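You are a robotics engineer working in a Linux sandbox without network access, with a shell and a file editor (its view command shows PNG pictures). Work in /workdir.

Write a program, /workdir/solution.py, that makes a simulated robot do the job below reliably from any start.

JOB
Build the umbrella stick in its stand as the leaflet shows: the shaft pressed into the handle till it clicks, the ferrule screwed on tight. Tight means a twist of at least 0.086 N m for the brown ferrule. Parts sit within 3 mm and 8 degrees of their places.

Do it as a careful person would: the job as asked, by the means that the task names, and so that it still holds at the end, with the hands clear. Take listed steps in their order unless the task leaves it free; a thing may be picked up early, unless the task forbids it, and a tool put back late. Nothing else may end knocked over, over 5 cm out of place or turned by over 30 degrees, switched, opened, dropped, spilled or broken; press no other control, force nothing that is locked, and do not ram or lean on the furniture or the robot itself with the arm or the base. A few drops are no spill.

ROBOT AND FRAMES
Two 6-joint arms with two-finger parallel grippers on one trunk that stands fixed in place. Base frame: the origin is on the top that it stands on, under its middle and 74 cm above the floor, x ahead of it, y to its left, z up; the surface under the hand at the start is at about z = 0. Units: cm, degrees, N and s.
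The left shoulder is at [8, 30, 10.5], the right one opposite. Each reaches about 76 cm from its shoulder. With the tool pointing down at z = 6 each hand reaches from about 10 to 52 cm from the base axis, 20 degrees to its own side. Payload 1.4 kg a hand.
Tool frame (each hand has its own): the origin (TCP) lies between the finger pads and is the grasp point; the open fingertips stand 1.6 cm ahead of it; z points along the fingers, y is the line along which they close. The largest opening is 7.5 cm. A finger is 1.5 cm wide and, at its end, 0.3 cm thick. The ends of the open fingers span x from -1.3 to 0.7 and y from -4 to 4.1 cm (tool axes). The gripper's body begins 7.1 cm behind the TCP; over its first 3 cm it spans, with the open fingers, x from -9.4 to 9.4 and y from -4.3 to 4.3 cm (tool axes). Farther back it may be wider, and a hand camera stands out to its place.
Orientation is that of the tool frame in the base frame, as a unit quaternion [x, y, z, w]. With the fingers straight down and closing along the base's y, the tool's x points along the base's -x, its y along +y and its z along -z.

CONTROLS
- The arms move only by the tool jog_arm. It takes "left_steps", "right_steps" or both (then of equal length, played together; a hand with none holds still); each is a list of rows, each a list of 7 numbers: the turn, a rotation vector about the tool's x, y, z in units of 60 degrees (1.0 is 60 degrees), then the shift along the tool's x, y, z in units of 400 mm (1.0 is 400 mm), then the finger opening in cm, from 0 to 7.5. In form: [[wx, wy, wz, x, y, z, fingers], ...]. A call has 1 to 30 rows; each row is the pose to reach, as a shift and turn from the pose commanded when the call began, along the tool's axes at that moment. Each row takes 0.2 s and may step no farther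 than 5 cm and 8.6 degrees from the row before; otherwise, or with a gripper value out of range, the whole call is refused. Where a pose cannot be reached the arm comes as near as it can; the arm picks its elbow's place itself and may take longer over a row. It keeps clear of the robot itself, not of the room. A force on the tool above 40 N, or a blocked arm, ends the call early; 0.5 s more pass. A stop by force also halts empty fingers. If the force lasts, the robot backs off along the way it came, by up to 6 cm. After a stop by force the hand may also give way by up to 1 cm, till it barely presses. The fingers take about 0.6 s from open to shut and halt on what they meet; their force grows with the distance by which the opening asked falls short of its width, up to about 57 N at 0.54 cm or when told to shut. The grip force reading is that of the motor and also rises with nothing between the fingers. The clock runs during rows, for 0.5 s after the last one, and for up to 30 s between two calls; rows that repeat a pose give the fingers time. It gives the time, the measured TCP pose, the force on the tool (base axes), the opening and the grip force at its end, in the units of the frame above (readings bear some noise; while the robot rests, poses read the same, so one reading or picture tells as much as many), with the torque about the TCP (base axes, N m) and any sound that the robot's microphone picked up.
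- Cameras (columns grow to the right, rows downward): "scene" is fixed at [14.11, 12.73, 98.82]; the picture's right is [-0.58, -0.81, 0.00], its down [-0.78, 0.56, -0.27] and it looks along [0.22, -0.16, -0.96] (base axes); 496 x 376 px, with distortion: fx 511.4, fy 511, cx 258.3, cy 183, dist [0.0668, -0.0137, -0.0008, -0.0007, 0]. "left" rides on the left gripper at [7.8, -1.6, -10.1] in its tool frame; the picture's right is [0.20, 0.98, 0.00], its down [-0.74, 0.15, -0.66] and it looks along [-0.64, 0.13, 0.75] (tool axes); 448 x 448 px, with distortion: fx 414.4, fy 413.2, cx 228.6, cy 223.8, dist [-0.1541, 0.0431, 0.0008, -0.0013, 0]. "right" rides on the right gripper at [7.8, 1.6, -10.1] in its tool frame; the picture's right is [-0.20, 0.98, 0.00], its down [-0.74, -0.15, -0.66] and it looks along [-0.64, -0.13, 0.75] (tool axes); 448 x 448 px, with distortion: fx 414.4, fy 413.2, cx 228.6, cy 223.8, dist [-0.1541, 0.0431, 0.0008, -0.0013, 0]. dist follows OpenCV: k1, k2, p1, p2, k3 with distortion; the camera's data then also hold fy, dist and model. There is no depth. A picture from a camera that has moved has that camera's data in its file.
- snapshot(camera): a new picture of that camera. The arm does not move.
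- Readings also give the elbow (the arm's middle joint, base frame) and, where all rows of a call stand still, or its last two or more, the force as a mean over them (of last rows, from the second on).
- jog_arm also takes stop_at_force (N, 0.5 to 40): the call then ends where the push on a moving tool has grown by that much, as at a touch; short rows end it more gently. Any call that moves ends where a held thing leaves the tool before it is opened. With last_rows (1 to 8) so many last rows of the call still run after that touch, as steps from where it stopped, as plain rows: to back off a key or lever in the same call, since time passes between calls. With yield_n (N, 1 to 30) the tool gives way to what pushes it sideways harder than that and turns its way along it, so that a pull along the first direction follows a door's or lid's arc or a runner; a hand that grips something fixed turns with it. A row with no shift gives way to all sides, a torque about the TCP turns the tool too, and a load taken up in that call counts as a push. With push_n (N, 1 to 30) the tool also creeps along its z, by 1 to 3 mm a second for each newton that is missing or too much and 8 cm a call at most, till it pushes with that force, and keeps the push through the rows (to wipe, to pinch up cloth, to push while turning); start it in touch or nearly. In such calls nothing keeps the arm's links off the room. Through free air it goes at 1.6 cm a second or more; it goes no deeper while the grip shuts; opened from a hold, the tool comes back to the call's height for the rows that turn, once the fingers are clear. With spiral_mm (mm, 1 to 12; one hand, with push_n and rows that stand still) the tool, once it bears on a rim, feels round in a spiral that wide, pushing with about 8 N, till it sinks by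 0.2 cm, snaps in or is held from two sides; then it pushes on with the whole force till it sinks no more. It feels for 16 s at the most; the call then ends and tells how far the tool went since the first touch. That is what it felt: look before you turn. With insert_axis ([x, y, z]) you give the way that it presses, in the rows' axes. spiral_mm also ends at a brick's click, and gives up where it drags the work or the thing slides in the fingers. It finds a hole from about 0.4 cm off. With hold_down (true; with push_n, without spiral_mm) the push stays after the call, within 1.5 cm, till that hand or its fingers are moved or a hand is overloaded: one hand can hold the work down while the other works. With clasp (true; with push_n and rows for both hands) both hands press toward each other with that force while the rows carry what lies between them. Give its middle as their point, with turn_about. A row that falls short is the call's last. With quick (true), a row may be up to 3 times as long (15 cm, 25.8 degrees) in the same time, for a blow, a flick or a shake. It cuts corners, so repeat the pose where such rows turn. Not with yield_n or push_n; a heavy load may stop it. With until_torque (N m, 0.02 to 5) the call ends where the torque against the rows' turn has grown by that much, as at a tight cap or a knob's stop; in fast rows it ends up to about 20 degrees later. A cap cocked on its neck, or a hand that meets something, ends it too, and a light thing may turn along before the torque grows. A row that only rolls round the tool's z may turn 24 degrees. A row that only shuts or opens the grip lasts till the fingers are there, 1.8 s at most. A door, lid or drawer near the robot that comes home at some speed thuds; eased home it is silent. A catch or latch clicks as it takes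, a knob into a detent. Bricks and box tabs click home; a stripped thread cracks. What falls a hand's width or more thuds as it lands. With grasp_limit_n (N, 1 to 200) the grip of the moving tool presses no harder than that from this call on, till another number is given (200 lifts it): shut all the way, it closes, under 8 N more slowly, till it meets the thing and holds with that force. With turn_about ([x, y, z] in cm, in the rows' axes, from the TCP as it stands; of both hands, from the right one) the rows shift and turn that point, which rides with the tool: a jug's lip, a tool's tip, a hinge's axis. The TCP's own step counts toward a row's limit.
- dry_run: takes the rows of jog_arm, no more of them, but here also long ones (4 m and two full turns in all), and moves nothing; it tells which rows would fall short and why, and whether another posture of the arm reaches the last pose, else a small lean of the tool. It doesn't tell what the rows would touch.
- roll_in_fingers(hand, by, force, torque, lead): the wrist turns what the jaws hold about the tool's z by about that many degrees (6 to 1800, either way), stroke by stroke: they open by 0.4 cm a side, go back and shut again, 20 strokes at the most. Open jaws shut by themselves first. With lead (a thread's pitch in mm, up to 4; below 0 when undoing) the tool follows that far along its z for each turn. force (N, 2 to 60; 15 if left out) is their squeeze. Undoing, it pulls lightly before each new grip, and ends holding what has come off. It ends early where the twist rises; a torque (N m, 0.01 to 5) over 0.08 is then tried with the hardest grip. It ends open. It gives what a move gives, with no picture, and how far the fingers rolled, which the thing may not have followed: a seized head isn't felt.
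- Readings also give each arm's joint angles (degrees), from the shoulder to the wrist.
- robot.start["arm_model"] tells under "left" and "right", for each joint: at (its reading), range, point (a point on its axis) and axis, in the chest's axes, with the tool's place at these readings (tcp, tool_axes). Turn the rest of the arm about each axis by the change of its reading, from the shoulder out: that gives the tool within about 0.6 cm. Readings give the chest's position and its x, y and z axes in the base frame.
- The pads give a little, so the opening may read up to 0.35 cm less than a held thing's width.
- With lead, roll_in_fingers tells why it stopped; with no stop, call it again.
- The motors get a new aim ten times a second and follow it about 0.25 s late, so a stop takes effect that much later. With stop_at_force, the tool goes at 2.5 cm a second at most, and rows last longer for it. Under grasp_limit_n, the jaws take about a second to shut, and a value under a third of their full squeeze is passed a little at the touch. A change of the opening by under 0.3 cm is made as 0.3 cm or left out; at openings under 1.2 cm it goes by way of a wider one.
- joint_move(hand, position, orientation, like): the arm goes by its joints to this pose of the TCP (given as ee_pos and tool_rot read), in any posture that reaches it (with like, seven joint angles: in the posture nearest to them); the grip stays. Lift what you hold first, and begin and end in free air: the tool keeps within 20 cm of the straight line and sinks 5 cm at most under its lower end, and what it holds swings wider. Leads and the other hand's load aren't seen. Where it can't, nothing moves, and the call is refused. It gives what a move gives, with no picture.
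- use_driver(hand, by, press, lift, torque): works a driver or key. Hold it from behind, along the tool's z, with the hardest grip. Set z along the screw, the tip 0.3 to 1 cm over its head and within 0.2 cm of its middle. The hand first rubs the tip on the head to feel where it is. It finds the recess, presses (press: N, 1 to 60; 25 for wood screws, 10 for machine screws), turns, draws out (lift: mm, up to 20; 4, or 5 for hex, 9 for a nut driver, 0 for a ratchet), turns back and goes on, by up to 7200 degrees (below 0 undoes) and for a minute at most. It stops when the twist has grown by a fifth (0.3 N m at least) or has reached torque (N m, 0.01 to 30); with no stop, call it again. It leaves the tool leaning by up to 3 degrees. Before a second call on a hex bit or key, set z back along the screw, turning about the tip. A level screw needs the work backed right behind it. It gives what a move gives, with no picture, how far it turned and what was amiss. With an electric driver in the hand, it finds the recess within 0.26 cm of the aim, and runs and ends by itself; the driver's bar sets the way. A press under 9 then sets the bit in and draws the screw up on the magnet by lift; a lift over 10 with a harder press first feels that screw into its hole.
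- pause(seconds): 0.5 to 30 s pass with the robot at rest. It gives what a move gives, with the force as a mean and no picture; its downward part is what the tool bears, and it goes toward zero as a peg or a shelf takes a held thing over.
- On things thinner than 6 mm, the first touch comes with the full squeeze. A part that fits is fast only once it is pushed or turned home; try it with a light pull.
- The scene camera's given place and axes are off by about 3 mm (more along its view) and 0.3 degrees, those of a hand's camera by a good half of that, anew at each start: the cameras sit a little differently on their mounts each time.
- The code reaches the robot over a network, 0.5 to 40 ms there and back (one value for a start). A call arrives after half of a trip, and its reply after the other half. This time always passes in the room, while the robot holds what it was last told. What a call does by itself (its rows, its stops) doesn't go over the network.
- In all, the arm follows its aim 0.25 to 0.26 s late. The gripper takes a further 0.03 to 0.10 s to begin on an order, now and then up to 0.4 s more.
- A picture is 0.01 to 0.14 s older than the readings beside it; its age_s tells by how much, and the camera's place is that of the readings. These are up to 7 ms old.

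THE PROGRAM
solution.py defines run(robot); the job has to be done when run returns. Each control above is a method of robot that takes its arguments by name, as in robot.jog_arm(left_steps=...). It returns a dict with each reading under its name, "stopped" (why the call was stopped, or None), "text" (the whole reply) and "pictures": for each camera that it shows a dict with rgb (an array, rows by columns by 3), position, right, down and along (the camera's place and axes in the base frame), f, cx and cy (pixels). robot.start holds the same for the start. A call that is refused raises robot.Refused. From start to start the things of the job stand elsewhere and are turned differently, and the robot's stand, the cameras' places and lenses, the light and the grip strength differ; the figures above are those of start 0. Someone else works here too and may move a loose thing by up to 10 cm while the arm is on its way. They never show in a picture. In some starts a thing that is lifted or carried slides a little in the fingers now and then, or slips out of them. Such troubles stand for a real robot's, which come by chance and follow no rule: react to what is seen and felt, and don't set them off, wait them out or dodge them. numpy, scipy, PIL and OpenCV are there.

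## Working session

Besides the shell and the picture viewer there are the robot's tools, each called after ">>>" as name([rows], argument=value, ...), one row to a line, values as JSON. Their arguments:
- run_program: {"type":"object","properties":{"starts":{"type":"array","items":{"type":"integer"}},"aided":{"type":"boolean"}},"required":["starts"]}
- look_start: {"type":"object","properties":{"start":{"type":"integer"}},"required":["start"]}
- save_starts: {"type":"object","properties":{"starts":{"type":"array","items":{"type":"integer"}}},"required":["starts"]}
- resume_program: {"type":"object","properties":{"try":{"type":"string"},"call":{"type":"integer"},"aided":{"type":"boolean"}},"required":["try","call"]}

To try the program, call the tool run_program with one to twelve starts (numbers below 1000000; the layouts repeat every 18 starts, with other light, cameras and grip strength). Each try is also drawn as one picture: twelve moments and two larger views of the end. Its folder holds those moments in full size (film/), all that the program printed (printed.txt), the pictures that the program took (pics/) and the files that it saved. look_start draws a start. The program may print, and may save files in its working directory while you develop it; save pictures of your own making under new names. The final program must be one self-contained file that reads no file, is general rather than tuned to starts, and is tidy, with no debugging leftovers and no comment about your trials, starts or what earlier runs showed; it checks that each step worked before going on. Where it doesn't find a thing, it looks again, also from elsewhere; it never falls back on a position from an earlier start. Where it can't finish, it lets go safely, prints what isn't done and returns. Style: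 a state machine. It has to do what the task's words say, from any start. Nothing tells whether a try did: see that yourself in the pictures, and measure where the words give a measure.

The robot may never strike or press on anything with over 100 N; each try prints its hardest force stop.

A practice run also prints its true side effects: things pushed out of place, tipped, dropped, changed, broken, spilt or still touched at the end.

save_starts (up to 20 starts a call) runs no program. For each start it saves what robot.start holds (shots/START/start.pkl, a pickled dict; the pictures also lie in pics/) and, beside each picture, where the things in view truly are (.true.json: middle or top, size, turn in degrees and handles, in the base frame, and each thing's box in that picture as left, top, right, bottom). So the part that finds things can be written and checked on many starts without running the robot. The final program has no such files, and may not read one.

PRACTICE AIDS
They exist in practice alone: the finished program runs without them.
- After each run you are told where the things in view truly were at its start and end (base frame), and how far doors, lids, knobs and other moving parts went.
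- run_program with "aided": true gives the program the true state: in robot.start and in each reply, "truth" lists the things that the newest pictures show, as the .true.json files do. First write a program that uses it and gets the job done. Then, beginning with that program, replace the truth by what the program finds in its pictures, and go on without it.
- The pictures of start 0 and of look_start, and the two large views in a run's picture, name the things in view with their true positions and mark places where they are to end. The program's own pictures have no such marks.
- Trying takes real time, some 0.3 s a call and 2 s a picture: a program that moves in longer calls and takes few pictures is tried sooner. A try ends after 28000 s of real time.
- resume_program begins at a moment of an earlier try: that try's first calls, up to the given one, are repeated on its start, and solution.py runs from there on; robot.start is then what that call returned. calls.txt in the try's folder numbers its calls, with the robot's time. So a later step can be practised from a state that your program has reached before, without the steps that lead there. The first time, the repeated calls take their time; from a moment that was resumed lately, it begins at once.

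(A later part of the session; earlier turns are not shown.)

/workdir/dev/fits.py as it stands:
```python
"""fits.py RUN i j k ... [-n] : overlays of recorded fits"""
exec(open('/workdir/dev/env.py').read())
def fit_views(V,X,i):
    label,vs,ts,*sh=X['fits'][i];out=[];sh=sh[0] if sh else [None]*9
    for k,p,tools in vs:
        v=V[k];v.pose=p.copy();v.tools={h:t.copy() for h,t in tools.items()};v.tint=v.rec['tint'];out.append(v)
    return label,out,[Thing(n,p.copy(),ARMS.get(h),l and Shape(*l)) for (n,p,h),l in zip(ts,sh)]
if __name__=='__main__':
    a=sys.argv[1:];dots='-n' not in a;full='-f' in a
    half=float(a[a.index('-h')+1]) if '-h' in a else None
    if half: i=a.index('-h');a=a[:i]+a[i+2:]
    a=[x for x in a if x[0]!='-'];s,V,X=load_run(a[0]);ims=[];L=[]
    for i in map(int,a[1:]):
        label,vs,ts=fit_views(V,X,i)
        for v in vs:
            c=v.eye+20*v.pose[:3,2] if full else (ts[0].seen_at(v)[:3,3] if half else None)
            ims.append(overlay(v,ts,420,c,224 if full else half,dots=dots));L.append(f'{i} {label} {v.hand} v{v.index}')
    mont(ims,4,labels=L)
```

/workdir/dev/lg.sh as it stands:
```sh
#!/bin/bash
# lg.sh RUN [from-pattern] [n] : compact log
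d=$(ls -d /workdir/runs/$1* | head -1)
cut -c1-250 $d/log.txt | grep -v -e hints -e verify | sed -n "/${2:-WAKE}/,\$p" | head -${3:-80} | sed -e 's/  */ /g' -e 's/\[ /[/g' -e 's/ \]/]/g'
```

>>> run_program(starts=[364,365,366,367,368,369,370,371,372,373,374,390], aided=true)

```text
start 364: the program ran to its end; ended at 1476 s after 857 calls; force stops 0; side effects: none; picture: runs/033_start364/film.png
truly, at the start (base frame, cm): square blue handle middle [49.2, -15.2, 2.8], turned -52.0 degrees; yellow tip cup middle [46.3, 6.6, 0.9], turned -35.0 degrees; buffer spring middle [13.3, 16.7, 1.3], turned 123.0 degrees; slim runner middle [35.9, 0.6, 3.0], turned 163.0 degrees; white stop sleeve middle [10.8, -3.2, 1.1], turned 64.0 degrees; top notch middle [20.3, 2.0, 0.7], turned -49.0 degrees; green felt washer middle [41.5, -7.5, 2.1], turned -90.0 degrees; red rosette middle [34.7, 25.3, 2.1], turned -94.0 degrees; silver top cap middle [28.5, -13.5, 2.3], turned -90.0 degrees; short shaft middle [47.6, 24.3, 9.7], turned -94.0 degrees; brown ferrule middle [28.1, 9.2, 1.9], turned -43.0 degrees; red upper shell middle [40.8, -31.0, 1.8], turned -90.0 degrees; teal upper shell middle [40.8, -25.5, 1.8], turned -90.0 degrees; peg board middle [40.9, 21.8, 2.0], turned -94.0 degrees; yellow upper shell middle [40.8, -36.5, 1.8], turned -90.0 degrees; shell board middle [35.0, -31.0, 0.5], turned -90.0 degrees
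truly, at the end (base frame, cm): square blue handle middle [35.0, 4.5, 3.6], turned 2.0 degrees; yellow tip cup middle [35.0, 4.4, 7.3], turned -48.0 degrees; slim runner middle [35.0, 4.4, 11.5], turned 114.0 degrees; white stop sleeve middle [35.0, 4.5, 14.8], turned 102.0 degrees; red rosette middle [35.1, 4.5, 19.0], turned -141.0 degrees; silver top cap middle [35.1, 4.5, 19.6], turned -82.0 degrees; brown ferrule middle [35.0, 4.5, 21.9], turned -90.0 degrees; red lower shell middle [29.6, -36.5, 1.7], turned -90.0 degrees; teal lower shell middle [29.6, -31.0, 1.7], turned -90.0 degrees; yellow upper shell middle [40.8, -36.5, 1.8], turned -90.0 degrees; shell board middle [35.0, -31.0, 0.5], turned -90.0 degrees; yellow lower shell middle [29.6, -25.5, 1.7], turned -90.0 degrees; red upper shell middle [40.8, -31.0, 1.8], turned -90.0 degrees; teal upper shell middle [40.8, -25.5, 1.8], turned -90.0 degrees; peg board middle [40.9, 21.8, 2.0], turned -94.0 degrees; button board middle [35.0, -74.0, 1.0], turned -90.0 degrees
Survey: the hands' cameras do not agree with the picture from above.
Ferrule: twist 0.14 N m.
The umbrella stick is built.

start 365: the program ran to its end; ended at 1324 s after 846 calls; force stops 0; side effects: none; picture: runs/033_start365/film.png
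truly, at the start (base frame, cm): square blue handle middle [42.8, 33.5, 2.8], turned -49.0 degrees; yellow tip cup middle [10.0, -4.1, 0.9], turned -59.0 degrees; buffer spring middle [24.2, 32.9, 1.3], turned 67.0 degrees; slim runner middle [27.2, 0.6, 2.2], turned 7.0 degrees; white stop sleeve middle [20.1, -2.8, 1.1], turned 55.0 degrees; top notch middle [22.9, 6.3, 0.7], turned 108.0 degrees; green felt washer middle [41.5, -7.5, 2.1], turned -90.0 degrees; red rosette middle [24.0, 22.2, 2.1], turned -95.0 degrees; silver top cap middle [28.5, -13.5, 2.3], turned -90.0 degrees; short shaft middle [37.0, 21.2, 9.7], turned -95.0 degrees; brown ferrule middle [43.4, -19.6, 1.9], turned -27.0 degrees; red upper shell middle [40.8, -31.0, 1.8], turned -90.0 degrees; teal upper shell middle [40.8, -25.5, 1.8], turned -90.0 degrees; yellow upper shell middle [40.8, -36.5, 1.8], turned -90.0 degrees; shell board middle [35.0, -31.0, 0.5], turned -90.0 degrees; teal lower shell middle [29.6, -31.0, 1.7], turned -90.0 degrees
truly, at the end (base frame, cm): square blue handle middle [35.0, 4.5, 3.6], turned -86.0 degrees; yellow tip cup middle [35.0, 4.5, 7.3], turned -121.0 degrees; buffer spring middle [35.1, 4.5, 8.0], turned -9.0 degrees; slim runner middle [35.1, 4.5, 11.5], turned 5.0 degrees; white stop sleeve middle [35.1, 4.5, 14.8], turned 85.0 degrees; red rosette middle [35.0, 4.5, 19.0], turned -128.0 degrees; silver top cap middle [35.0, 4.5, 19.6], turned -85.0 degrees; brown ferrule middle [35.0, 4.5, 21.9], turned -9.0 degrees; red lower shell middle [29.6, -36.5, 1.7], turned -90.0 degrees; teal lower shell middle [29.6, -31.0, 1.7], turned -90.0 degrees; yellow upper shell middle [40.8, -36.5, 1.8], turned -90.0 degrees; shell board middle [35.0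, -31.0, 0.5], turned -90.0 degrees; yellow lower shell middle [29.6, -25.5, 1.7], turned -90.0 degrees; red upper shell middle [40.8, -31.0, 1.8], turned -90.0 degrees; teal upper shell middle [40.8, -25.5, 1.8], turned -90.0 degrees; peg board middle [30.1, 18.7, 2.0], turned -94.0 degrees
Ferrule: twist 0.12 N m.
The umbrella stick is built.

start 366: the program ran to its end; ended at 1295 s after 780 calls; force stops 0; side effects: none; picture: runs/033_start366/film.png
truly, at the start (base frame, cm): square blue handle middle [41.8, -1.0, 2.8], turned 168.0 degrees; yellow tip cup middle [48.0, 3.3, 0.9], turned -74.0 degrees; slim runner middle [49.1, -16.7, 2.2], turned -132.0 degrees; white stop sleeve middle [27.5, -8.9, 1.1], turned 2.0 degrees; top notch middle [23.5, -4.6, 0.7], turned -107.0 degrees; green felt washer middle [37.8, -14.7, 2.1], turned -86.0 degrees; red rosette middle [31.4, 19.4, 2.1], turned -94.0 degrees; silver top cap middle [25.2, -21.5, 2.3], turned -86.0 degrees; short shaft middle [44.3, 18.5, 9.7], turned -94.0 degrees; brown ferrule middle [49.4, -2.3, 1.9], turned -173.0 degrees; teal upper shell middle [40.8, -30.5, 1.8], turned -90.0 degrees; red upper shell middle [40.8, -36.0, 1.8], turned -90.0 degrees; shell board middle [35.0, -36.0, 0.5], turned -90.0 degrees; yellow lower shell middle [29.6, -30.5, 1.7], turned -90.0 degrees; yellow upper shell middle [40.8, -41.5, 1.8], turned -90.0 degrees; teal lower shell middle [29.6, -36.0, 1.7], turned -90.0 degrees
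truly, at the end (base frame, cm): square blue handle middle [35.0, -0.5, 3.6], turned 95.0 degrees; yellow tip cup middle [35.0, -0.5, 7.3], turned -81.0 degrees; slim runner middle [35.0, -0.5, 11.5], turned -99.0 degrees; white stop sleeve middle [35.0, -0.5, 14.8], turned 19.0 degrees; top notch middle [35.0, -0.5, 18.0], turned -87.0 degrees; green felt washer middle [35.0, -0.5, 18.8], turned -91.0 degrees; red rosette middle [35.0, -0.5, 19.0], turned -122.0 degrees; silver top cap middle [35.0, -0.5, 19.6], turned -70.0 degrees; short shaft middle [35.0, -0.5, 12.6], turned -88.0 degrees; brown ferrule middle [35.0, -0.5, 21.9], turned 149.0 degrees; red lower shell middle [29.6, -41.5, 1.7], turned -90.0 degrees; teal lower shell middle [29.6, -36.0, 1.7], turned -90.0 degrees; yellow lower shell middle [29.6, -30.5, 1.7], turned -90.0 degrees; shell board middle [35.0, -36.0, 0.5], turned -90.0 degrees; yellow upper shell middle [40.8, -41.5, 1.8], turned -90.0 degrees; red upper shell middle [40.8, -36.0, 1.8], turned -90.0 degrees
Ferrule: twist 0.15 N m.
The umbrella stick is built.

start 367: the program ran to its end; ended at 1746 s after 1096 calls; force stops 0; side effects: none; picture: runs/033_start367/film.png
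truly, at the start (base frame, cm): square blue handle middle [34.9, 15.6, 2.4], turned 165.0 degrees; yellow tip cup middle [22.7, -8.1, 1.8], turned -160.0 degrees; buffer spring middle [20.9, 8.4, 1.3], turned 108.0 degrees; slim runner middle [49.2, -19.3, 2.2], turned -174.0 degrees; white stop sleeve middle [45.0, 3.2, 1.1], turned 115.0 degrees; top notch middle [29.9, 7.5, 0.8], turned 171.0 degrees; green felt washer middle [32.5, -7.0, 2.1], turned -78.0 degrees; red rosette middle [28.4, 26.7, 2.1], turned -106.0 degrees; silver top cap middle [21.0, -15.6, 2.3], turned -78.0 degrees; short shaft middle [40.9, 23.2, 9.7], turned -106.0 degrees; brown ferrule middle [40.9, -6.5, 1.9], turned 28.0 degrees; red upper shell middle [40.8, -31.0, 1.8], turned -90.0 degrees; teal upper shell middle [40.8, -25.5, 1.8], turned -90.0 degrees; yellow upper shell middle [40.8, -36.5, 1.8], turned -90.0 degrees; shell board middle [35.0, -31.0, 0.5], turned -90.0 degrees; teal lower shell middle [29.6, -31.0, 1.7], turned -90.0 degrees
truly, at the end (base frame, cm): square blue handle middle [35.0, 4.5, 3.6], turned 180.0 degrees; yellow tip cup middle [35.0, 4.5, 7.3], turned -137.0 degrees; buffer spring middle [35.0, 4.5, 8.0], turned 95.0 degrees; slim runner middle [35.0, 4.6, 11.5], turned -138.0 degrees; white stop sleeve middle [35.0, 4.5, 14.8], turned 129.0 degrees; top notch middle [35.0, 4.5, 18.0], turned 132.0 degrees; green felt washer middle [31.9, 0.8, 1.0], turned -39.0 degrees; red rosette middle [28.4, 26.7, 2.1], turned -106.0 degrees; silver top cap middle [20.6, -15.9, 2.3], turned -78.0 degrees; short shaft middle [35.0, 4.5, 12.6], turned -110.0 degrees; brown ferrule middle [40.9, -6.5, 1.9], turned 28.0 degrees; red lower shell middle [29.6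, -36.5, 1.7], turned -90.0 degrees; teal lower shell middle [29.6, -31.0, 1.7], turned -90.0 degrees; yellow upper shell middle [40.8, -36.5, 1.8], turned -90.0 degrees; shell board middle [35.0, -31.0, 0.5], turned -90.0 degrees; yellow lower shell middle [29.6, -25.5, 1.7], turned -90.0 degrees
Handle: it is not where it was seen.
Handle: it is not where it was seen.
Notch: the cameras lost sight of the stick.
Notch: it does not go over the tip.
Notch: it is not where it was seen.
Washer: a straight move is out of reach.
Washer: it sits in the fingers so that it cannot be brought to the stand.
Washer: a move ended early: stopped in row 10 (left hand): the held thing left the tool; the commanded pose is now the measured one.
Washer: it slipped out of the fingers.
Washer: it is not to be seen on the stand.
Washer: the fingers did not close on it.
Washer: the fingers did not close on it.
Washer: the fingers did not close on it.
Not done: the washer is not on the stick; the rosette is not on the stick; the cap is not on the stick; the ferrule is not on the stick.

start 368: the program ran to its end; ended at 1222 s after 726 calls; force stops 0; side effects: none; picture: runs/033_start368/film.png
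truly, at the start (base frame, cm): square blue handle middle [39.0, 30.1, 2.8], turned -107.0 degrees; yellow tip cup middle [19.1, -3.0, 0.9], turned -143.0 degrees; buffer spring middle [12.6, 14.6, 1.3], turned -178.0 degrees; slim runner middle [47.5, 19.8, 2.2], turned -7.0 degrees; white stop sleeve middle [19.5, 12.8, 1.1], turned -67.0 degrees; top notch middle [46.7, 6.6, 0.7], turned -157.0 degrees; green felt washer middle [44.8, -9.1, 2.1], turned -90.0 degrees; red rosette middle [27.2, 22.0, 2.1], turned -92.0 degrees; silver top cap middle [31.8, -15.0, 2.3], turned -90.0 degrees; short shaft middle [40.2, 21.5, 9.7], turned -92.0 degrees; brown ferrule middle [37.6, -0.2, 2.7], turned -45.0 degrees; red upper shell middle [40.8, -31.0, 1.8], turned -90.0 degrees; teal upper shell middle [40.8, -25.5, 1.8], turned -90.0 degrees; yellow upper shell middle [40.8, -36.5, 1.8], turned -90.0 degrees; shell board middle [35.0, -31.0, 0.5], turned -90.0 degrees; teal lower shell middle [29.6, -31.0, 1.7], turned -90.0 degrees
truly, at the end (base frame, cm): square blue handle middle [35.0, 4.5, 3.6], turned -85.0 degrees; yellow tip cup middle [35.0, 4.5, 7.3], turned -110.0 degrees; buffer spring middle [35.0, 4.5, 8.0], turned 161.0 degrees; slim runner middle [35.0, 4.5, 11.5], turned -31.0 degrees; white stop sleeve middle [35.0, 4.5, 14.8], turned -92.0 degrees; red rosette middle [35.0, 4.5, 19.0], turned -124.0 degrees; silver top cap middle [35.0, 4.5, 19.6], turned -70.0 degrees; brown ferrule middle [35.0, 4.5, 21.9], turned -122.0 degrees; red lower shell middle [29.6, -36.5, 1.7], turned -90.0 degrees; teal lower shell middle [29.6, -31.0, 1.7], turned -90.0 degrees; yellow upper shell middle [40.8, -36.5, 1.8], turned -90.0 degrees; shell board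 middle [35.0, -31.0, 0.5], turned -90.0 degrees; yellow lower shell middle [29.6, -25.5, 1.7], turned -90.0 degrees; red upper shell middle [40.8, -31.0, 1.8], turned -90.0 degrees; teal upper shell middle [40.8, -25.5, 1.8], turned -90.0 degrees; peg board middle [33.6, 18.8, 2.0], turned -92.0 degrees
Sleeve: it is not where it was seen.
Ferrule: twist 0.14 N m.
The umbrella stick is built.

start 369: the program ran to its end; ended at 1890 s after 1344 calls; force stops 0; side effects: none; picture: runs/033_start369/film.png
truly, at the start (base frame, cm): square blue handle middle [17.4, 22.0, 2.8], turned -167.0 degrees; yellow tip cup middle [47.6, 1.8, 0.9], turned -166.0 degrees; buffer spring middle [32.0, 28.1, 1.3], turned 66.0 degrees; slim runner middle [49.4, 16.3, 2.2], turned 121.0 degrees; top notch middle [20.8, 5.9, 0.7], turned 78.0 degrees; green felt washer middle [38.8, -11.3, 2.1], turned -80.0 degrees; red rosette middle [29.2, 20.3, 2.1], turned -92.0 degrees; silver top cap middle [27.1, -19.6, 2.3], turned -80.0 degrees; short shaft middle [42.2, 19.7, 9.7], turned -92.0 degrees; brown ferrule middle [27.3, -0.9, 1.9], turned 160.0 degrees; teal upper shell middle [40.8, -30.5, 1.8], turned -90.0 degrees; red upper shell middle [40.8, -36.0, 1.8], turned -90.0 degrees; shell board middle [35.0, -36.0, 0.5], turned -90.0 degrees; yellow lower shell middle [29.6, -30.5, 1.7], turned -90.0 degrees; yellow upper shell middle [40.8, -41.5, 1.8], turned -90.0 degrees; teal lower shell middle [29.6, -36.0, 1.7], turned -90.0 degrees
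truly, at the end (base frame, cm): square blue handle middle [35.0, -0.5, 3.6], turned -176.0 degrees; yellow tip cup middle [35.0, -0.5, 7.3], turned -178.0 degrees; slim runner middle [35.0, -0.5, 11.5], turned 91.0 degrees; white stop sleeve middle [35.0, -0.5, 14.8], turned 174.0 degrees; top notch middle [35.0, -0.5, 18.0], turned 89.0 degrees; green felt washer middle [35.0, -0.5, 18.8], turned -83.0 degrees; red rosette middle [35.0, -0.5, 19.0], turned -117.0 degrees; silver top cap middle [35.0, -0.5, 19.6], turned -73.0 degrees; short shaft middle [35.0, -0.5, 12.6], turned -111.0 degrees; brown ferrule middle [35.0, -0.5, 21.9], turned 160.0 degrees; red lower shell middle [29.6, -41.5, 1.7], turned -90.0 degrees; teal lower shell middle [29.6, -36.0, 1.7], turned -90.0 degrees; yellow lower shell middle [29.6, -30.5, 1.7], turned -90.0 degrees; shell board middle [35.0, -36.0, 0.5], turned -90.0 degrees; yellow upper shell middle [40.8, -41.5, 1.8], turned -90.0 degrees; red upper shell middle [40.8, -36.0, 1.8], turned -90.0 degrees
Notch: the cameras lost sight of the stick.
Notch: the cameras lost sight of the stick.
Notch: it is not where it was seen.
Notch: the cameras lost sight of the stick.
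Ferrule: twist 0.15 N m.
The umbrella stick is built.

start 370: the program ran to its end; ended at 1233 s after 750 calls; force stops 0; side effects: none; picture: runs/033_start370/film.png
truly, at the start (base frame, cm): square blue handle middle [44.1, -0.1, 2.8], turned -101.0 degrees; yellow tip cup middle [28.5, 9.0, 0.9], turned -2.0 degrees; buffer spring middle [23.1, 6.1, 1.3], turned -90.0 degrees; slim runner middle [49.8, -3.5, 2.2], turned 135.0 degrees; white stop sleeve middle [30.1, -4.2, 1.1], turned 124.0 degrees; top notch middle [10.2, 13.4, 0.7], turned 154.0 degrees; green felt washer middle [36.1, -8.0, 2.1], turned -89.0 degrees; red rosette middle [29.8, 22.9, 2.1], turned -80.0 degrees; silver top cap middle [23.2, -14.3, 2.3], turned -89.0 degrees; short shaft middle [42.6, 25.1, 9.7], turned -80.0 degrees; brown ferrule middle [42.9, 4.6, 1.9], turned 40.0 degrees; red upper shell middle [40.8, -31.0, 1.8], turned -90.0 degrees; teal upper shell middle [40.8, -25.5, 1.8], turned -90.0 degrees; yellow upper shell middle [40.8, -36.5, 1.8], turned -90.0 degrees; shell board middle [35.0, -31.0, 0.5], turned -90.0 degrees; peg board middle [36.7, 21.1, 2.0], turned -80.0 degrees
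truly, at the end (base frame, cm): square blue handle middle [35.0, 4.5, 3.6], turned -85.0 degrees; yellow tip cup middle [35.0, 4.5, 7.3], turned 14.0 degrees; buffer spring middle [35.0, 4.5, 8.0], turned -89.0 degrees; slim runner middle [35.1, 4.5, 11.5], turned 161.0 degrees; white stop sleeve middle [35.0, 4.5, 14.8], turned 128.0 degrees; red rosette middle [35.0, 4.5, 19.0], turned -106.0 degrees; silver top cap middle [35.0, 4.5, 19.6], turned -70.0 degrees; brown ferrule middle [35.0, 4.5, 21.9], turned -10.0 degrees; red lower shell middle [29.6, -36.5, 1.7], turned -90.0 degrees; teal lower shell middle [29.6, -31.0, 1.7], turned -90.0 degrees; yellow upper shell middle [40.8, -36.5, 1.8], turned -90.0 degrees; shell board middle [35.0, -31.0, 0.5], turned -90.0 degrees; yellow lower shell middle [29.6, -25.5, 1.7], turned -90.0 degrees; red upper shell middle [40.8, -31.0, 1.8], turned -90.0 degrees; teal upper shell middle [40.8, -25.5, 1.8], turned -90.0 degrees; peg board middle [36.6, 21.1, 2.0], turned -80.0 degrees
Ferrule: twist 0.15 N m.
The umbrella stick is built.

start 371: the program ran to its end; ended at 1231 s after 726 calls; force stops 0; side effects: none; picture: runs/033_start371/film.png
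truly, at the start (base frame, cm): square blue handle middle [15.2, 24.4, 2.8], turned 146.0 degrees; yellow tip cup middle [17.9, 6.7, 0.9], turned 61.0 degrees; buffer spring middle [27.9, 14.7, 2.2], turned 17.0 degrees; slim runner middle [29.6, -3.7, 3.0], turned 5.0 degrees; white stop sleeve middle [43.3, -9.5, 1.1], turned -71.0 degrees; top notch middle [32.2, 7.2, 0.7], turned -130.0 degrees; green felt washer middle [34.5, -15.9, 2.1], turned -100.0 degrees; red rosette middle [23.7, 20.5, 2.1], turned -87.0 degrees; silver top cap middle [20.6, -19.7, 2.3], turned -100.0 degrees; short shaft middle [36.7, 21.1, 9.7], turned -87.0 degrees; brown ferrule middle [40.4, -4.5, 1.9], turned 33.0 degrees; teal upper shell middle [35.8, -30.5, 1.8], turned -90.0 degrees; red upper shell middle [35.8, -36.0, 1.8], turned -90.0 degrees; yellow upper shell middle [35.8, -41.5, 1.8], turned -90.0 degrees; shell board middle [30.0, -36.0, 0.5], turned -90.0 degrees; peg board middle [30.3, 17.8, 2.0], turned -87.0 degrees
truly, at the end (base frame, cm): square blue handle middle [30.0, -0.5, 3.6], turned -176.0 degrees; yellow tip cup middle [30.0, -0.5, 7.3], turned 44.0 degrees; slim runner middle [30.0, -0.5, 11.5], turned 0.0 degrees; red rosette middle [30.0, -0.5, 19.0], turned -124.0 degrees; silver top cap middle [30.0, -0.5, 19.6], turned -83.0 degrees; brown ferrule middle [30.0, -0.5, 21.9], turned 15.0 degrees; red lower shell middle [24.6, -41.5, 1.7], turned -90.0 degrees; teal lower shell middle [24.6, -36.0, 1.7], turned -90.0 degrees; yellow upper shell middle [35.8, -41.5, 1.8], turned -90.0 degrees; yellow lower shell middle [24.6, -30.5, 1.7], turned -90.0 degrees; shell board middle [30.0, -36.0, 0.5], turned -90.0 degrees; red upper shell middle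 [35.8, -36.0, 1.8], turned -90.0 degrees; teal upper shell middle [35.8, -30.5, 1.8], turned -90.0 degrees; peg board middle [27.5, -17.9, 1.1], turned -100.0 degrees; peg board middle [30.3, 17.8, 2.0], turned -87.0 degrees; handle leaflet middle [58.4, -57.5, 13.3], turned -90.0 degrees
Ferrule: twist 0.14 N m.
The umbrella stick is built.

start 372: the program ran to its end; ended at 1395 s after 838 calls; force stops 0; side effects: none; picture: runs/033_start372/film.png
truly, at the start (base frame, cm): square blue handle middle [42.0, 9.2, 2.8], turned -2.0 degrees; yellow tip cup middle [44.1, 3.2, 0.9], turned -12.0 degrees; buffer spring middle [19.2, 17.6, 1.3], turned 178.0 degrees; slim runner middle [24.9, -4.2, 2.2], turned 119.0 degrees; white stop sleeve middle [50.2, -10.0, 1.1], turned 152.0 degrees; top notch middle [25.4, 18.6, 0.7], turned 66.0 degrees; green felt washer middle [45.9, -9.1, 2.1], turned -91.0 degrees; red rosette middle [33.4, 22.6, 2.1], turned -85.0 degrees; silver top cap middle [32.9, -15.0, 2.3], turned -91.0 degrees; short shaft middle [46.4, 23.8, 9.7], turned -85.0 degrees; brown ferrule middle [50.0, -0.9, 1.9], turned -106.0 degrees; red upper shell middle [40.8, -31.0, 1.8], turned -90.0 degrees; teal upper shell middle [40.8, -25.5, 1.8], turned -90.0 degrees; yellow upper shell middle [40.8, -36.5, 1.8], turned -90.0 degrees; peg board middle [40.2, 20.3, 2.0], turned -85.0 degrees; shell board middle [35.0, -31.0, 0.5], turned -90.0 degrees
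truly, at the end (base frame, cm): square blue handle middle [35.0, 4.5, 3.6], turned 3.0 degrees; yellow tip cup middle [35.0, 4.5, 7.3], turned 2.0 degrees; slim runner middle [35.0, 4.5, 11.5], turned 145.0 degrees; red lower shell middle [29.6, -36.5, 1.7], turned -90.0 degrees; teal lower shell middle [29.6, -31.0, 1.7], turned -90.0 degrees; yellow upper shell middle [40.8, -36.5, 1.8], turned -90.0 degrees; shell board middle [35.0, -31.0, 0.5], turned -90.0 degrees; yellow lower shell middle [29.6, -25.5, 1.7], turned -90.0 degrees; red upper shell middle [40.8, -31.0, 1.8], turned -90.0 degrees; teal upper shell middle [40.8, -25.5, 1.8], turned -90.0 degrees; peg board middle [40.2, 20.3, 2.0], turned -85.0 degrees; button board middle [35.0, -74.0, 1.0], turned -90.0 degrees; peg board middle [39.4, -12.1, 1.1], turned -91.0 degrees; handle leaflet middle [63.4, -52.5, 13.3], turned -90.0 degrees
Ferrule: twist 0.15 N m.
The umbrella stick is built.

start 373: the program ran to its end; ended at 1313 s after 805 calls; force stops 0; side effects: none; picture: runs/033_start373/film.png
truly, at the start (base frame, cm): square blue handle middle [29.4, 27.5, 2.8], turned 146.0 degrees; yellow tip cup middle [32.2, 4.1, 1.7], turned -14.0 degrees; buffer spring middle [39.8, -0.5, 1.3], turned 72.0 degrees; slim runner middle [23.6, -5.7, 1.0], turned 107.0 degrees; white stop sleeve middle [43.1, -25.0, 1.1], turned -176.0 degrees; top notch middle [38.1, 24.1, 0.7], turned -65.0 degrees; green felt washer middle [38.3, -12.6, 2.1], turned -87.0 degrees; red rosette middle [23.5, 17.5, 2.1], turned -90.0 degrees; silver top cap middle [25.6, -19.2, 2.3], turned -87.0 degrees; short shaft middle [36.5, 17.5, 9.7], turned -90.0 degrees; brown ferrule middle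 [36.8, -4.4, 1.9], turned -179.0 degrees; teal upper shell middle [35.8, -30.5, 1.8], turned -90.0 degrees; red upper shell middle [35.8, -36.0, 1.8], turned -90.0 degrees; yellow upper shell middle [35.8, -41.5, 1.8], turned -90.0 degrees; shell board middle [30.0, -36.0, 0.5], turned -90.0 degrees; yellow lower shell middle [24.6, -30.5, 1.7], turned -90.0 degrees
truly, at the end (base frame, cm): square blue handle middle [30.0, -0.5, 3.6], turned 95.0 degrees; yellow tip cup middle [30.0, -0.5, 7.3], turned 36.0 degrees; slim runner middle [30.0, -0.5, 11.5], turned -132.0 degrees; red rosette middle [30.0, -0.5, 19.0], turned -129.0 degrees; silver top cap middle [30.0, -0.5, 19.6], turned -92.0 degrees; brown ferrule middle [30.0, -0.5, 21.9], turned 127.0 degrees; red lower shell middle [24.6, -41.5, 1.7], turned -90.0 degrees; teal lower shell middle [24.6, -36.0, 1.7], turned -90.0 degrees; yellow upper shell middle [35.8, -41.5, 1.8], turned -90.0 degrees; shell board middle [30.0, -36.0, 0.5], turned -90.0 degrees; yellow lower shell middle [24.6, -30.5, 1.7], turned -90.0 degrees; red upper shell middle [35.8, -36.0, 1.8], turned -90.0 degrees; teal upper shell middle [35.8, -30.5, 1.8], turned -90.0 degrees; peg board middle [32.0, -16.0, 1.1], turned -87.0 degrees; peg board middle [30.1, 14.5, 2.0], turned -90.0 degrees; handle leaflet middle [58.4, -57.5, 13.3], turned -90.0 degrees
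Ferrule: twist 0.20 N m.
The umbrella stick is built.

start 374: the program ran to its end; ended at 1271 s after 805 calls; force stops 0; side effects: none; picture: runs/033_start374/film.png
truly, at the start (base frame, cm): square blue handle middle [43.9, 2.5, 2.8], turned -35.0 degrees; yellow tip cup middle [13.8, -15.1, 0.9], turned -89.0 degrees; buffer spring middle [46.0, 8.6, 1.3], turned -69.0 degrees; slim runner middle [18.1, 2.6, 2.2], turned -33.0 degrees; white stop sleeve middle [41.8, -3.0, 1.1], turned 133.0 degrees; top notch middle [30.3, 9.7, 1.0], turned -3.0 degrees; green felt washer middle [43.4, -10.9, 2.1], turned -95.0 degrees; red rosette middle [26.1, 25.5, 2.1], turned -74.0 degrees; silver top cap middle [29.9, -15.8, 2.3], turned -95.0 degrees; short shaft middle [38.6, 29.0, 9.7], turned -74.0 degrees; brown ferrule middle [15.0, -7.4, 1.9], turned -61.0 degrees; red upper shell middle [40.8, -31.0, 1.8], turned -90.0 degrees; teal upper shell middle [40.8, -25.5, 1.8], turned -90.0 degrees; yellow upper shell middle [40.8, -36.5, 1.8], turned -90.0 degrees; shell board middle [35.0, -31.0, 0.5], turned -90.0 degrees; peg board middle [33.1, 24.4, 2.0], turned -74.0 degrees
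truly, at the end (base frame, cm): square blue handle middle [35.0, 4.5, 3.6], turned 5.0 degrees; yellow tip cup middle [35.0, 4.5, 7.3], turned -44.0 degrees; slim runner middle [35.0, 4.5, 11.5], turned -47.0 degrees; white stop sleeve middle [35.0, 4.5, 14.8], turned 149.0 degrees; top notch middle [35.0, 4.5, 18.0], turned -97.0 degrees; green felt washer middle [35.0, 4.5, 18.8], turned -95.0 degrees; red rosette middle [35.0, 4.5, 19.0], turned -106.0 degrees; silver top cap middle [35.0, 4.5, 19.6], turned -88.0 degrees; short shaft middle [35.0, 4.5, 12.6], turned -112.0 degrees; brown ferrule middle [35.0, 4.5, 21.9], turned -65.0 degrees; red lower shell middle [29.6, -36.5, 1.7], turned -90.0 degrees; teal lower shell middle [29.6, -31.0, 1.7], turned -90.0 degrees; yellow lower shell middle [29.6, -25.5, 1.7], turned -90.0 degrees; shell board middle [35.0, -31.0, 0.5], turned -90.0 degrees; yellow upper shell middle [40.8, -36.5, 1.8], turned -90.0 degrees; red upper shell middle [40.8, -31.0, 1.8], turned -90.0 degrees
Ferrule: twist 0.12 N m.
The umbrella stick is built.

start 390: the program ran to its end; ended at 2091 s after 1046 calls; force stops 0; side effects: none; picture: runs/033_start390/film.png
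truly, at the start (base frame, cm): square blue handle middle [42.0, 9.2, 2.8], turned -2.0 degrees; red rosette middle [33.4, 22.6, 2.1], turned -85.0 degrees; short shaft middle [46.4, 23.8, 9.7], turned -85.0 degrees; red upper shell middle [40.8, -31.0, 1.8], turned -90.0 degrees; teal upper shell middle [40.8, -25.5, 1.8], turned -90.0 degrees; yellow upper shell middle [40.8, -36.5, 1.8], turned -90.0 degrees; peg board middle [40.2, 20.3, 2.0], turned -85.0 degrees; shell board middle [35.0, -31.0, 0.5], turned -90.0 degrees; teal lower shell middle [29.6, -31.0, 1.7], turned -90.0 degrees; yellow lower shell middle [29.6, -25.5, 1.7], turned -90.0 degrees; red lower shell middle [29.6, -36.5, 1.7], turned -90.0 degrees; peg board middle [39.4, -12.0, 1.1], turned -91.0 degrees; stick leaflet middle [62.9, 10.4, 13.3], turned -91.0 degrees; handle leaflet middle [63.4, -52.5, 13.3], turned -90.0 degrees; white tray middle [59.5, 58.5, 1.5], turned -90.0 degrees
truly, at the end (base frame, cm): square blue handle middle [35.0, 4.5, 3.6], turned 5.0 degrees; yellow tip cup middle [35.0, 4.5, 7.3], turned 12.0 degrees; slim runner middle [35.0, 4.5, 11.5], turned 145.0 degrees; teal lower shell middle [29.6, -31.0, 1.7], turned -90.0 degrees; yellow upper shell middle [40.8, -36.5, 1.8], turned -90.0 degrees; shell board middle [35.0, -31.0, 0.5], turned -90.0 degrees; yellow lower shell middle [29.6, -25.5, 1.7], turned -90.0 degrees; red upper shell middle [40.8, -31.0, 1.8], turned -90.0 degrees; teal upper shell middle [40.8, -25.5, 1.8], turned -90.0 degrees; peg board middle [40.2, 20.3, 2.0], turned -84.0 degrees; button board middle [35.0, -74.0, 1.0], turned -90.0 degrees; handle leaflet middle [63.4, -52.5, 13.3], turned -90.0 degrees; peg board middle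 [39.5, -12.1, 1.1], turned -91.0 degrees
Ferrule: twist 0.14 N m.
The umbrella stick is built.
```

```bash
cd /workdir; bash dev/lg.sh 033_start367 "PICK notch" 230 | grep -v -e "REPLY None" -e settle -e "on stand" | cut -c1-175 | awk '!/measure/ || (n++%2==0)' | head -120
```

```text
[562 1046s] == PICK notch
[562 1046s] grasp left True 7.5 lean 38 world 38 az -14 open 4.1 [30.95 5.89 0.3]
[567 1057s] glance 78 0.28 [-0.03 -0.45 0.02] [-0. 0. 0.09] <29.9 7.5 0.8 t13 y171>
[570 1061s] glance 79 0.31 [-0.09 -0.17 -0.17] [-0. -0. -0.19] <29.9 7.5 0.8 t13 y171>
[574 1067s] gripped 2.38 7.5
[576 1070s] lifted 80 2.38 0.4 <30.0 7.3 5.4 t13 y170>
[576 1070s] == THREAD notch
[580 1080s] measure 81 0.42 held [-0.54 -0.16 0.01] -9.7 target [-0.62 0.07 0.28] [0.1 -0.1] rel [0.72 -0.4 23.7] tilt 10.1 <35.8 4.2 24.4 t12 y149>
[592 1093s] measure 83 0.54 held [-0.05 0.01 -0.01] -1.3 target [-0.07 0.03 -0.18] [-0.1 -0.3] rel [0.06 0.03 21.88] tilt 1.3 <34.7 4.2 22.7 t2 y148>
[597 1098s] sank 1.23 dq [0.04 0.91 -0.29 -0.8 0.14 -0.] [-3. 2.2 1.4]
[599 1098s] measure 85 0.49 held [-0.02 0.02 0.04] 0.6 target [0.39 -0.36 -0.43] [0.1 -1.2] rel [-0.03 0.04 21.79] tilt 0.4 <35.0 3.9 22.0 t2 y149>
[599 1098s] enter 0 depth -0.46 beside 0.05
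[607 1104s] measure 87 0.52 held [-0.06 0.03 0.06] -0.5 target [0.09 -0.05 -0.2] [-0.5 -0.5] rel [-0.08 0.05 21.77] tilt 0.7 <34.6 4.2 22.0 t2 y149>
[608 1106s] sank 1.29 dq [-0.02 0.69 -0.58 -0.97 0.02 -0.02] [-1.9 1.2 2.4]
[610 1106s] enter 1 depth -0.50 beside 0.07
[613 1109s] measure 89 0.5 held [0.01 -0. 0.] 0.2 target [0.29 -0.3 -0.06] [0. -1.] rel [-0.08 0.06 21.84] tilt 1.1 <35.0 3.9 22.0 t3 y149>
[614 1111s] sank 1.36 dq [-0.01 0.9 -0.74 -1.24 0.09 0.01] [-2.8 3.3 1.7]
[616 1111s] enter 2 depth -0.51 beside 0.03
[619 1114s] measure 91 0.54 held [-0.08 -0.01 0.08] -0.8 target [-0.35 0.32 0.09] [-0.3 -0.6] rel [0.53 -0.33 21.95] tilt 0.6 <35.2 3.8 22.2 t2 y149>
[639 1131s] measure 93 0.49 held [-0.03 0.02 0.04] 0.1 target [0.06 -0.12 -0.03] [-0.5 -0.2] rel [0.04 0.05 21.84] tilt 0.2 <34.8 4.3 22.0 t2 y148>
[659 1148s] measure 95 0.48 held [0. -0.02 -0.01] -0.0 target [-0.03 -0.11 -0.04] [-0.8 -0.3] rel [0.04 0.07 21.88] tilt 0.2 <34.8 4.1 22.0 t3 y147>
[669 1162s] sank 3.33 dq [0.09 5.1 -0.58 0.33 0.21 0.03] [-1.1 0.9 1.2]
[671 1162s] enter 3 depth 0.67 beside 1.42
[674 1169s] measure 97 0.55 held [0.03 -0.04 -0.02] 0.7 target [0.06 0.56 -0.13] [-0.4 -0.2] rel [0.18 -0.59 21.48] tilt 1.5 <35.0 3.8 21.4 t2 y147>
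[690 1183s] measure 99 0.48 held [0.02 -0.03 -0.13] -2.1 target [-0.05 0.57 0.05] [-0.4 3.7] rel [-0.16 -0.45 21.74] tilt 2.0 <34.4 5.1 21.9 t5 y148>
[700 1193s] TROUBLE the cameras lost sight of the stick 
[700 1193s] == RECOVER notch
[702 1201s] == THREAD notch
[706 1208s] measure 101 0.5 held [0.1 -0.07 -0.17] -0.9 target [-1.13 -0.32 -0.06] [0.1 -0.4] rel [0.98 0.4 23.79] tilt 1.5 <35.8 4.5 24.2 t3 y161>
[717 1218s] measure 103 0.47 held [0.03 0.01 0.02] 0.9 target [0.06 -0.03 -0.03] [-0.3 -0.4] rel [-0.13 0.1 21.75] tilt 0.8 <34.7 4.3 22.0 t2 y161>
[718 1221s] sank 1.27 dq [0.06 0.47 -0.23 -1.31 0.12 0.05] [-1.8 0. 3.2]
[720 1221s] enter 0 depth -0.50 beside 0.11
[723 1224s] measure 105 0.51 held [-0.03 -0.05 -0.04] -1.8 target [0.14 -0.02 -0.05] [-0.3 -0.5] rel [0.02 -0.01 21.84] tilt 1.5 <34.9 4.1 22.0 t2 y161>
[741 1240s] measure 107 0.49 held [0.06 -0. -0.05] 0.7 target [0.04 -0.28 0.12] [-0.1 -0.9] rel [-0.11 0.37 21.71] tilt 0.6 <34.8 4.3 22.0 t3 y161>
[761 1257s] measure 109 0.47 held [0.02 0. 0.07] 2.1 target [-0.2 0.15 -0.12] [-0.1 -1.7] rel [0.16 -0.19 21.79] tilt 1.3 <35.1 3.5 22.0 t3 y159>
[770 1267s] sank 1.33 dq [0.04 0.79 -0.46 -1.55 0.09 -0.] [-1.7 2. 1.5]
[772 1267s] enter 1 depth -0.44 beside 0.11
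[775 1271s] measure 111 0.45 held [0. 0.01 0.1] -1.3 target [0.33 -0.21 0.21] [0.6 -2.] rel [-0.11 0. 21.66] tilt 2.5 <35.1 3.6 22.0 t7 y161>
[793 1287s] measure 113 0.49 held [-0.17 0.03 -0.18] -0.6 target [0.14 0.38 -0.03] [0.2 0.4] rel [-0.16 -0.33 21.89] tilt 0.6 <34.7 4.1 22.0 t4 y162>
[811 1302s] measure 115 0.48 held [0.09 -0.01 0.01] -0.5 target [0.05 0.44 0.06] [0.6 3.] rel [-0.2 -0.38 21.52] tilt 1.4 <34.9 5.0 21.9 t5 y166>
[816 1309s] sank 1.18 dq [0.11 1.06 -0.28 -0.68 0.08 0.03] [-2.3 3. -0.2]
[818 1309s] enter 2 depth 0.07 beside 0.39
[821 1312s] measure 117 0.55 held [0.02 0.02 -0.02] -0.0 target [-0.04 -0.61 0.01] [1.6 3.2] rel [-0.04 0.54 21.77] tilt 1.0 <35.0 5.2 22.1 t5 y168>
[827 1318s] sank 1.14 dq [0.09 0.63 -0.32 -1.34 0.06 0.01] [-3.5 2.9 1.4]
[829 1318s] measure 119 0.48 held [0.04 -0.01 -0.05] 0.1 target [0.42 -0.48 0.16] [3.8 2.1] rel [0.11 0.08 21.44] tilt 3.9 <35.7 4.2 22.0 t6 y168>
[829 1318s] enter 3 depth -0.11 beside 0.13
[839 1327s] measure 121 0.49 held [0.01 0.01 0.01] 0.5 target [-0.07 -0.05 0.04] [2.7 3.3] rel [-0.11 0.11 21.6] tilt 0.6 <35.0 4.7 22.1 t6 y167>
[846 1331s] measure 123 0.53 held [0.06 -0.01 -0.05] 0.8 target [-0.04 0.1 0.16] [3.1 3.2] rel [-0.24 -0.05 21.52] tilt 1.3 <34.8 4.6 22.2 t6 y166>
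[864 1348s] sank 1.15 dq [0.02 0.89 -0.31 -0.61 0.11 0.1] [-2.3 2.4 1.3]
[866 1348s] measure 125 0.46 held [-0. -0. -0.03] -0.7 target [0.26 -0.31 0.17] [3.7 2.9] rel [-0.06 0.07 21.16] tilt 0.7 <35.4 4.5 21.9 t6 y167>
[866 1348s] enter 4 depth 0.17 beside 0.09
[873 1353s] measure 127 0.51 held [-0.01 0.01 0.02] 0.5 target [0. -0.03 0.03] [2.9 3.1] rel [0.03 0.06 21.66] tilt 1.1 <35.1 4.7 22.3 t6 y167>
[880 1359s] sank 1.28 dq [-0.01 1.04 -0.39 -0.63 0.11 0.02] [-3.4 2.4 1.4]
[882 1359s] measure 129 0.53 held [0.04 -0. -0.05] 0.2 target [0.28 -0.19 0.01] [3.6 2.6] rel [0.12 -0.1 21.4] tilt 0.3 <35.5 4.3 22.0 t6 y166>
[882 1359s] enter 5 depth -0.07 beside 0.16
[883 1362s] TROUBLE it does not go over the tip 
[883 1362s] == RECOVER notch
[885 1370s] == SET_ASIDE notch
[885 1370s] resting place [22.03 0.03 0.04] [-0.04 -0.04 1.] 29.58767862951626
[894 1392s] == NEXT notch
[894 1392s] == PICK notch
[894 1392s] grasp right True 7.5 lean 38 world 38 az 63 open 4.1 [21.66 1.04 -0.42]
[900 1408s] glance 130 0.01 [-0.35 -0.27 -0.59] [-0. 0. -0.18] <23.8 10.1 0.7 t0 y145>
[900 1408s] TROUBLE it is not where it was seen 
[900 1408s] == RECOVER notch
[902 1413s] == FIND notch
[904 1418s] fixture board 1 0.93 [26.44 -12.71 0.] 9 1
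[904 1418s] fixture board 2 0.89 [35.75 20.56 0.] 159 1
[912 1445s] == PICK notch
[912 1445s] grasp right True 7.5 lean 38 world 38 az 65 open 4.1 [24.52 8.6 -0.57]
[917 1454s] glance 131 0.64 [0.38 0.33 0.87] [-0. 0. 0.29] <23.8 10.1 0.7 t0 y145>
[920 1457s] glance 132 0.55 [0.05 -0.04 -0.01] [-0. 0. -0.53] <23.8 10.1 0.7 t0 y145>
[924 1463s] gripped 2.3 13.7
[926 1467s] lifted 133 2.3 0.42 <23.9 10.1 5.3 t0 y146>
[926 1467s] == THREAD notch
[933 1480s] measure 135 0.64 held [0.01 0. -0.01] 0.3 target [0.01 -0.06 0.06] [-0.3 -0.7] rel [-0.07 0.03 21.52] tilt 1.1 <34.9 4.5 22.2 t1 y130>
[944 1488s] measure 137 0.64 held [-0.01 -0. 0.01] -0.1 target [0.07 -0.03 -0.16] [-0.2 -0.7] rel [-0.14 0. 21.75] tilt 0.4 <34.9 4.5 22.4 t2 y130>
[948 1491s] sank 1.25 dq [0.04 1.35 0.09 -0.09 0.01 -0.] [-1.2 -0.7 0.]
[950 1491s] measure 139 0.65 held [0. 0. -0.01] 0.1 target [0.06 0.09 0.09] [0.1 -0.6] rel [0. 0.05 20.67] tilt 1.5 <35.1 4.7 21.4 t0 y129>
[950 1491s] enter 0 depth 0.66 beside 0.05
[951 1496s] lowered 19.94 for 18.96 [0.29 0.36]
[955 1501s] lowered 19.93 for 19.11 [0.17 0.29]
[957 1501s] measure 141 0.63 held [0.02 0. -0.01] 1.9 target [0.2 0.21 0.03] [0.2 -0.4] rel [-0.04 0.05 19.9] tilt 0.3 <35.1 4.8 20.6 t2 y129>
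[960 1507s] lowered 19.89 for 19.03 [0.39 0.16]
[965 1512s] lowered 19.96 for 19.14 [0.18 0.22]
[967 1512s] measure 143 0.67 held [-0.02 -0.01 0.03] 1.4 target [0.25 0.18 0.02] [0. -0.4] rel [-0.03 0.05 19.93] tilt 0.6 <35.1 4.8 20.6 t2 y129>
[972 1520s] == CHECK notch
[974 1520s] == NEXT notch
[974 1520s] == PICK washer
[974 1520s] grasp left True 7.5 lean 38 world 38 az -49 open 4.5 [32.67 -8.85 1.94]
[979 1532s] glance 145 0.58 [-0.7 -0.68 -0.08] [0. 0. 1.97] <32.5 -7.0 2.1 t0 y-78>
[982 1535s] glance 146 0.45 [-0.15 -0.14 -0.09] [0. 0. -0.3] <32.5 -7.0 2.1 t0 y-78>
[986 1541s] gripped 2.73 5.8
[988 1545s] lifted 147 2.73 0.32 <32.2 -7.7 6.4 t2 y-79>
[988 1545s] == THREAD washer
[995 1556s] measure 149 0.39 held [0.05 -0.22 0.22] -16.2 target [-0.32 -0.43 0.1] [-0.1 -0.3] rel [0.31 0.19 21.29] tilt 15.7 <35.0 4.5 21.9 t3 y-74>
[1013 1589s] TROUBLE a straight move is out of reach 
[1013 1589s] == RECOVER washer
[1014 1594s] == THREAD washer
[1014 1594s] TROUBLE it sits in the fingers so that it cannot be brought to the stand 
[1014 1594s] == RECOVER washer
[1014 1594s] == SET_ASIDE washer
[1014 1594s] resting place [22. 0. 0.02] [-0.01 -0.01 1.] 20.210114363215617
[1015 1598s] REPLY stopped in row 10 (left hand): the held thing left the tool; the commanded pose is now the measured one ['heard: thud', 'stopped in row 10 (left hand): the 
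 [59.54 4.23 111.17 50.01 95.64 13.82]]
[1016 1599s] TROUBLE a move ended early: stopped in row 10 (left hand): the held thing left the tool; the commanded pose is now the measured one 
[1016 1599s] == RECOVER washer
[1016 1599s] TROUBLE it slipped out of the fingers 
[1016 1599s] == RECOVER washer
[1018 1603s] == CHECK washer
[1026 1614s] TROUBLE it is not to be seen on the stand 
[1026 1614s] == RECOVER washer
[1028 1618s] == FIND washer
[1030 1623s] fixture board 1 0.96 [25.99 -13.04 0.] 9 1
[1030 1623s] fixture board 2 0.89 [35.75 20.56 0.] 159 1
[1034 1634s] == PICK washer
[1034 1634s] grasp right True 7.5 lean 38 world 38 az 36 open 4.5 [32.25 -0.27 0.97]
[1038 1641s] glance 160 0.81 [-0.03 -0.01 -0.04] [-0. 0. 0.07] <31.5 1.3 1.0 t180 y-41>
[1041 1644s] glance 161 0.76 [0.01 -0.01 0.] [-0. 0. -0.66] <31.5 1.3 1.0 t180 y-41>
[1051 1657s] sank 0.45 dq [-0.05 0.63 0.01 -0.21 -0.09 0.01] [-4.7 -2.3 3.]
```

```bash
cd /workdir; bash dev/lg.sh 033_start367 "WAKE" 40 | grep -v -e "REPLY None" -e settle -e "on stand" | cut -c1-235 | head -30; OMP_NUM_THREADS=1 python dev/fits.py 033_start367 78 80 83 87 103 149 -h 60 | head -3
```

```text
[0 0s] == WAKE None
[8 17s] fixture stand 0.92 [34.5 4.75 0.] 0 2
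[8 17s] fixture board 1 0.9 [26.45 -10.98 0.] 12 2
[8 17s] fixture board 2 0.78 [33.71 22.56 0.] 165 2
[8 17s] == SURVEY None
[53 104s] calibrated 22 8492 [array([2.77, 1.37, -4.28, -1.86, -0.64, 0.88]), array([-2.85, 0.3 , -1. , 3.18, 1.98, 1.98])] [-0.68 -0.77 0.] [array([35.98, 2.82]), array([26.37, -12.66]), array([35.4 , 20.48])]
[53 104s] holder [0.51 0.31 0.29 0.29]
[53 104s] holder [42.53 21.05 0.9] 0.55 [0.23 -0.23 0.]
[53 104s] hole 1 51.413105629890296 0.06068921
[127 357s] == NEXT None
[127 357s] == PICK handle
[127 357s] grasp left False 7.5 lean -90 world -1 az -108 open 4.7 [35.5 11.13 2.14]
[131 367s] glance 0 0.45 [-0.26 0.45 -0.25] [3.33 -1.82 1.96] <34.9 15.6 2.4 t90 y165>
[134 371s] glance 1 0.47 [0.08 -0.1 0.07] [-2.23 -1.82 -1.02] <34.9 15.6 2.4 t90 y165>
[137 377s] gripped 3.0 21.9
[139 380s] lifted 2 3.0 0.18 <34.3 15.6 7.2 t90 y166>
[139 380s] == SET_ASIDE handle
[139 380s] resting place [24.38 -1.48 1.5] [-0.85 0.53 0.] -0.2669097532695693
[148 402s] hole 1 67.38065763688154 0.45730615
[148 402s] == NEXT handle
[148 402s] == PICK handle
[148 402s] grasp right True 7.5 lean 56 world -35 az 147 open 4.7 [24.16 -2.12 0.77]
[154 421s] glance 3 0.39 [0.77 1.04 0.19] [-3.14 1.33 -1.1] <21.9 1.2 1.5 t90 y-120>
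[154 421s] TROUBLE it is not where it was seen 
[154 421s] == RECOVER handle
[157 428s] == FIND handle
[160 436s] fixture board 1 0.9 [26.41 -12.47 0.] 9 1
[160 436s] fixture board 2 0.87 [35.51 20.64 0.] 159 1
[166 452s] hole 1 43.09688209556394 0.94462204
[166 452s] == PICK handle
```

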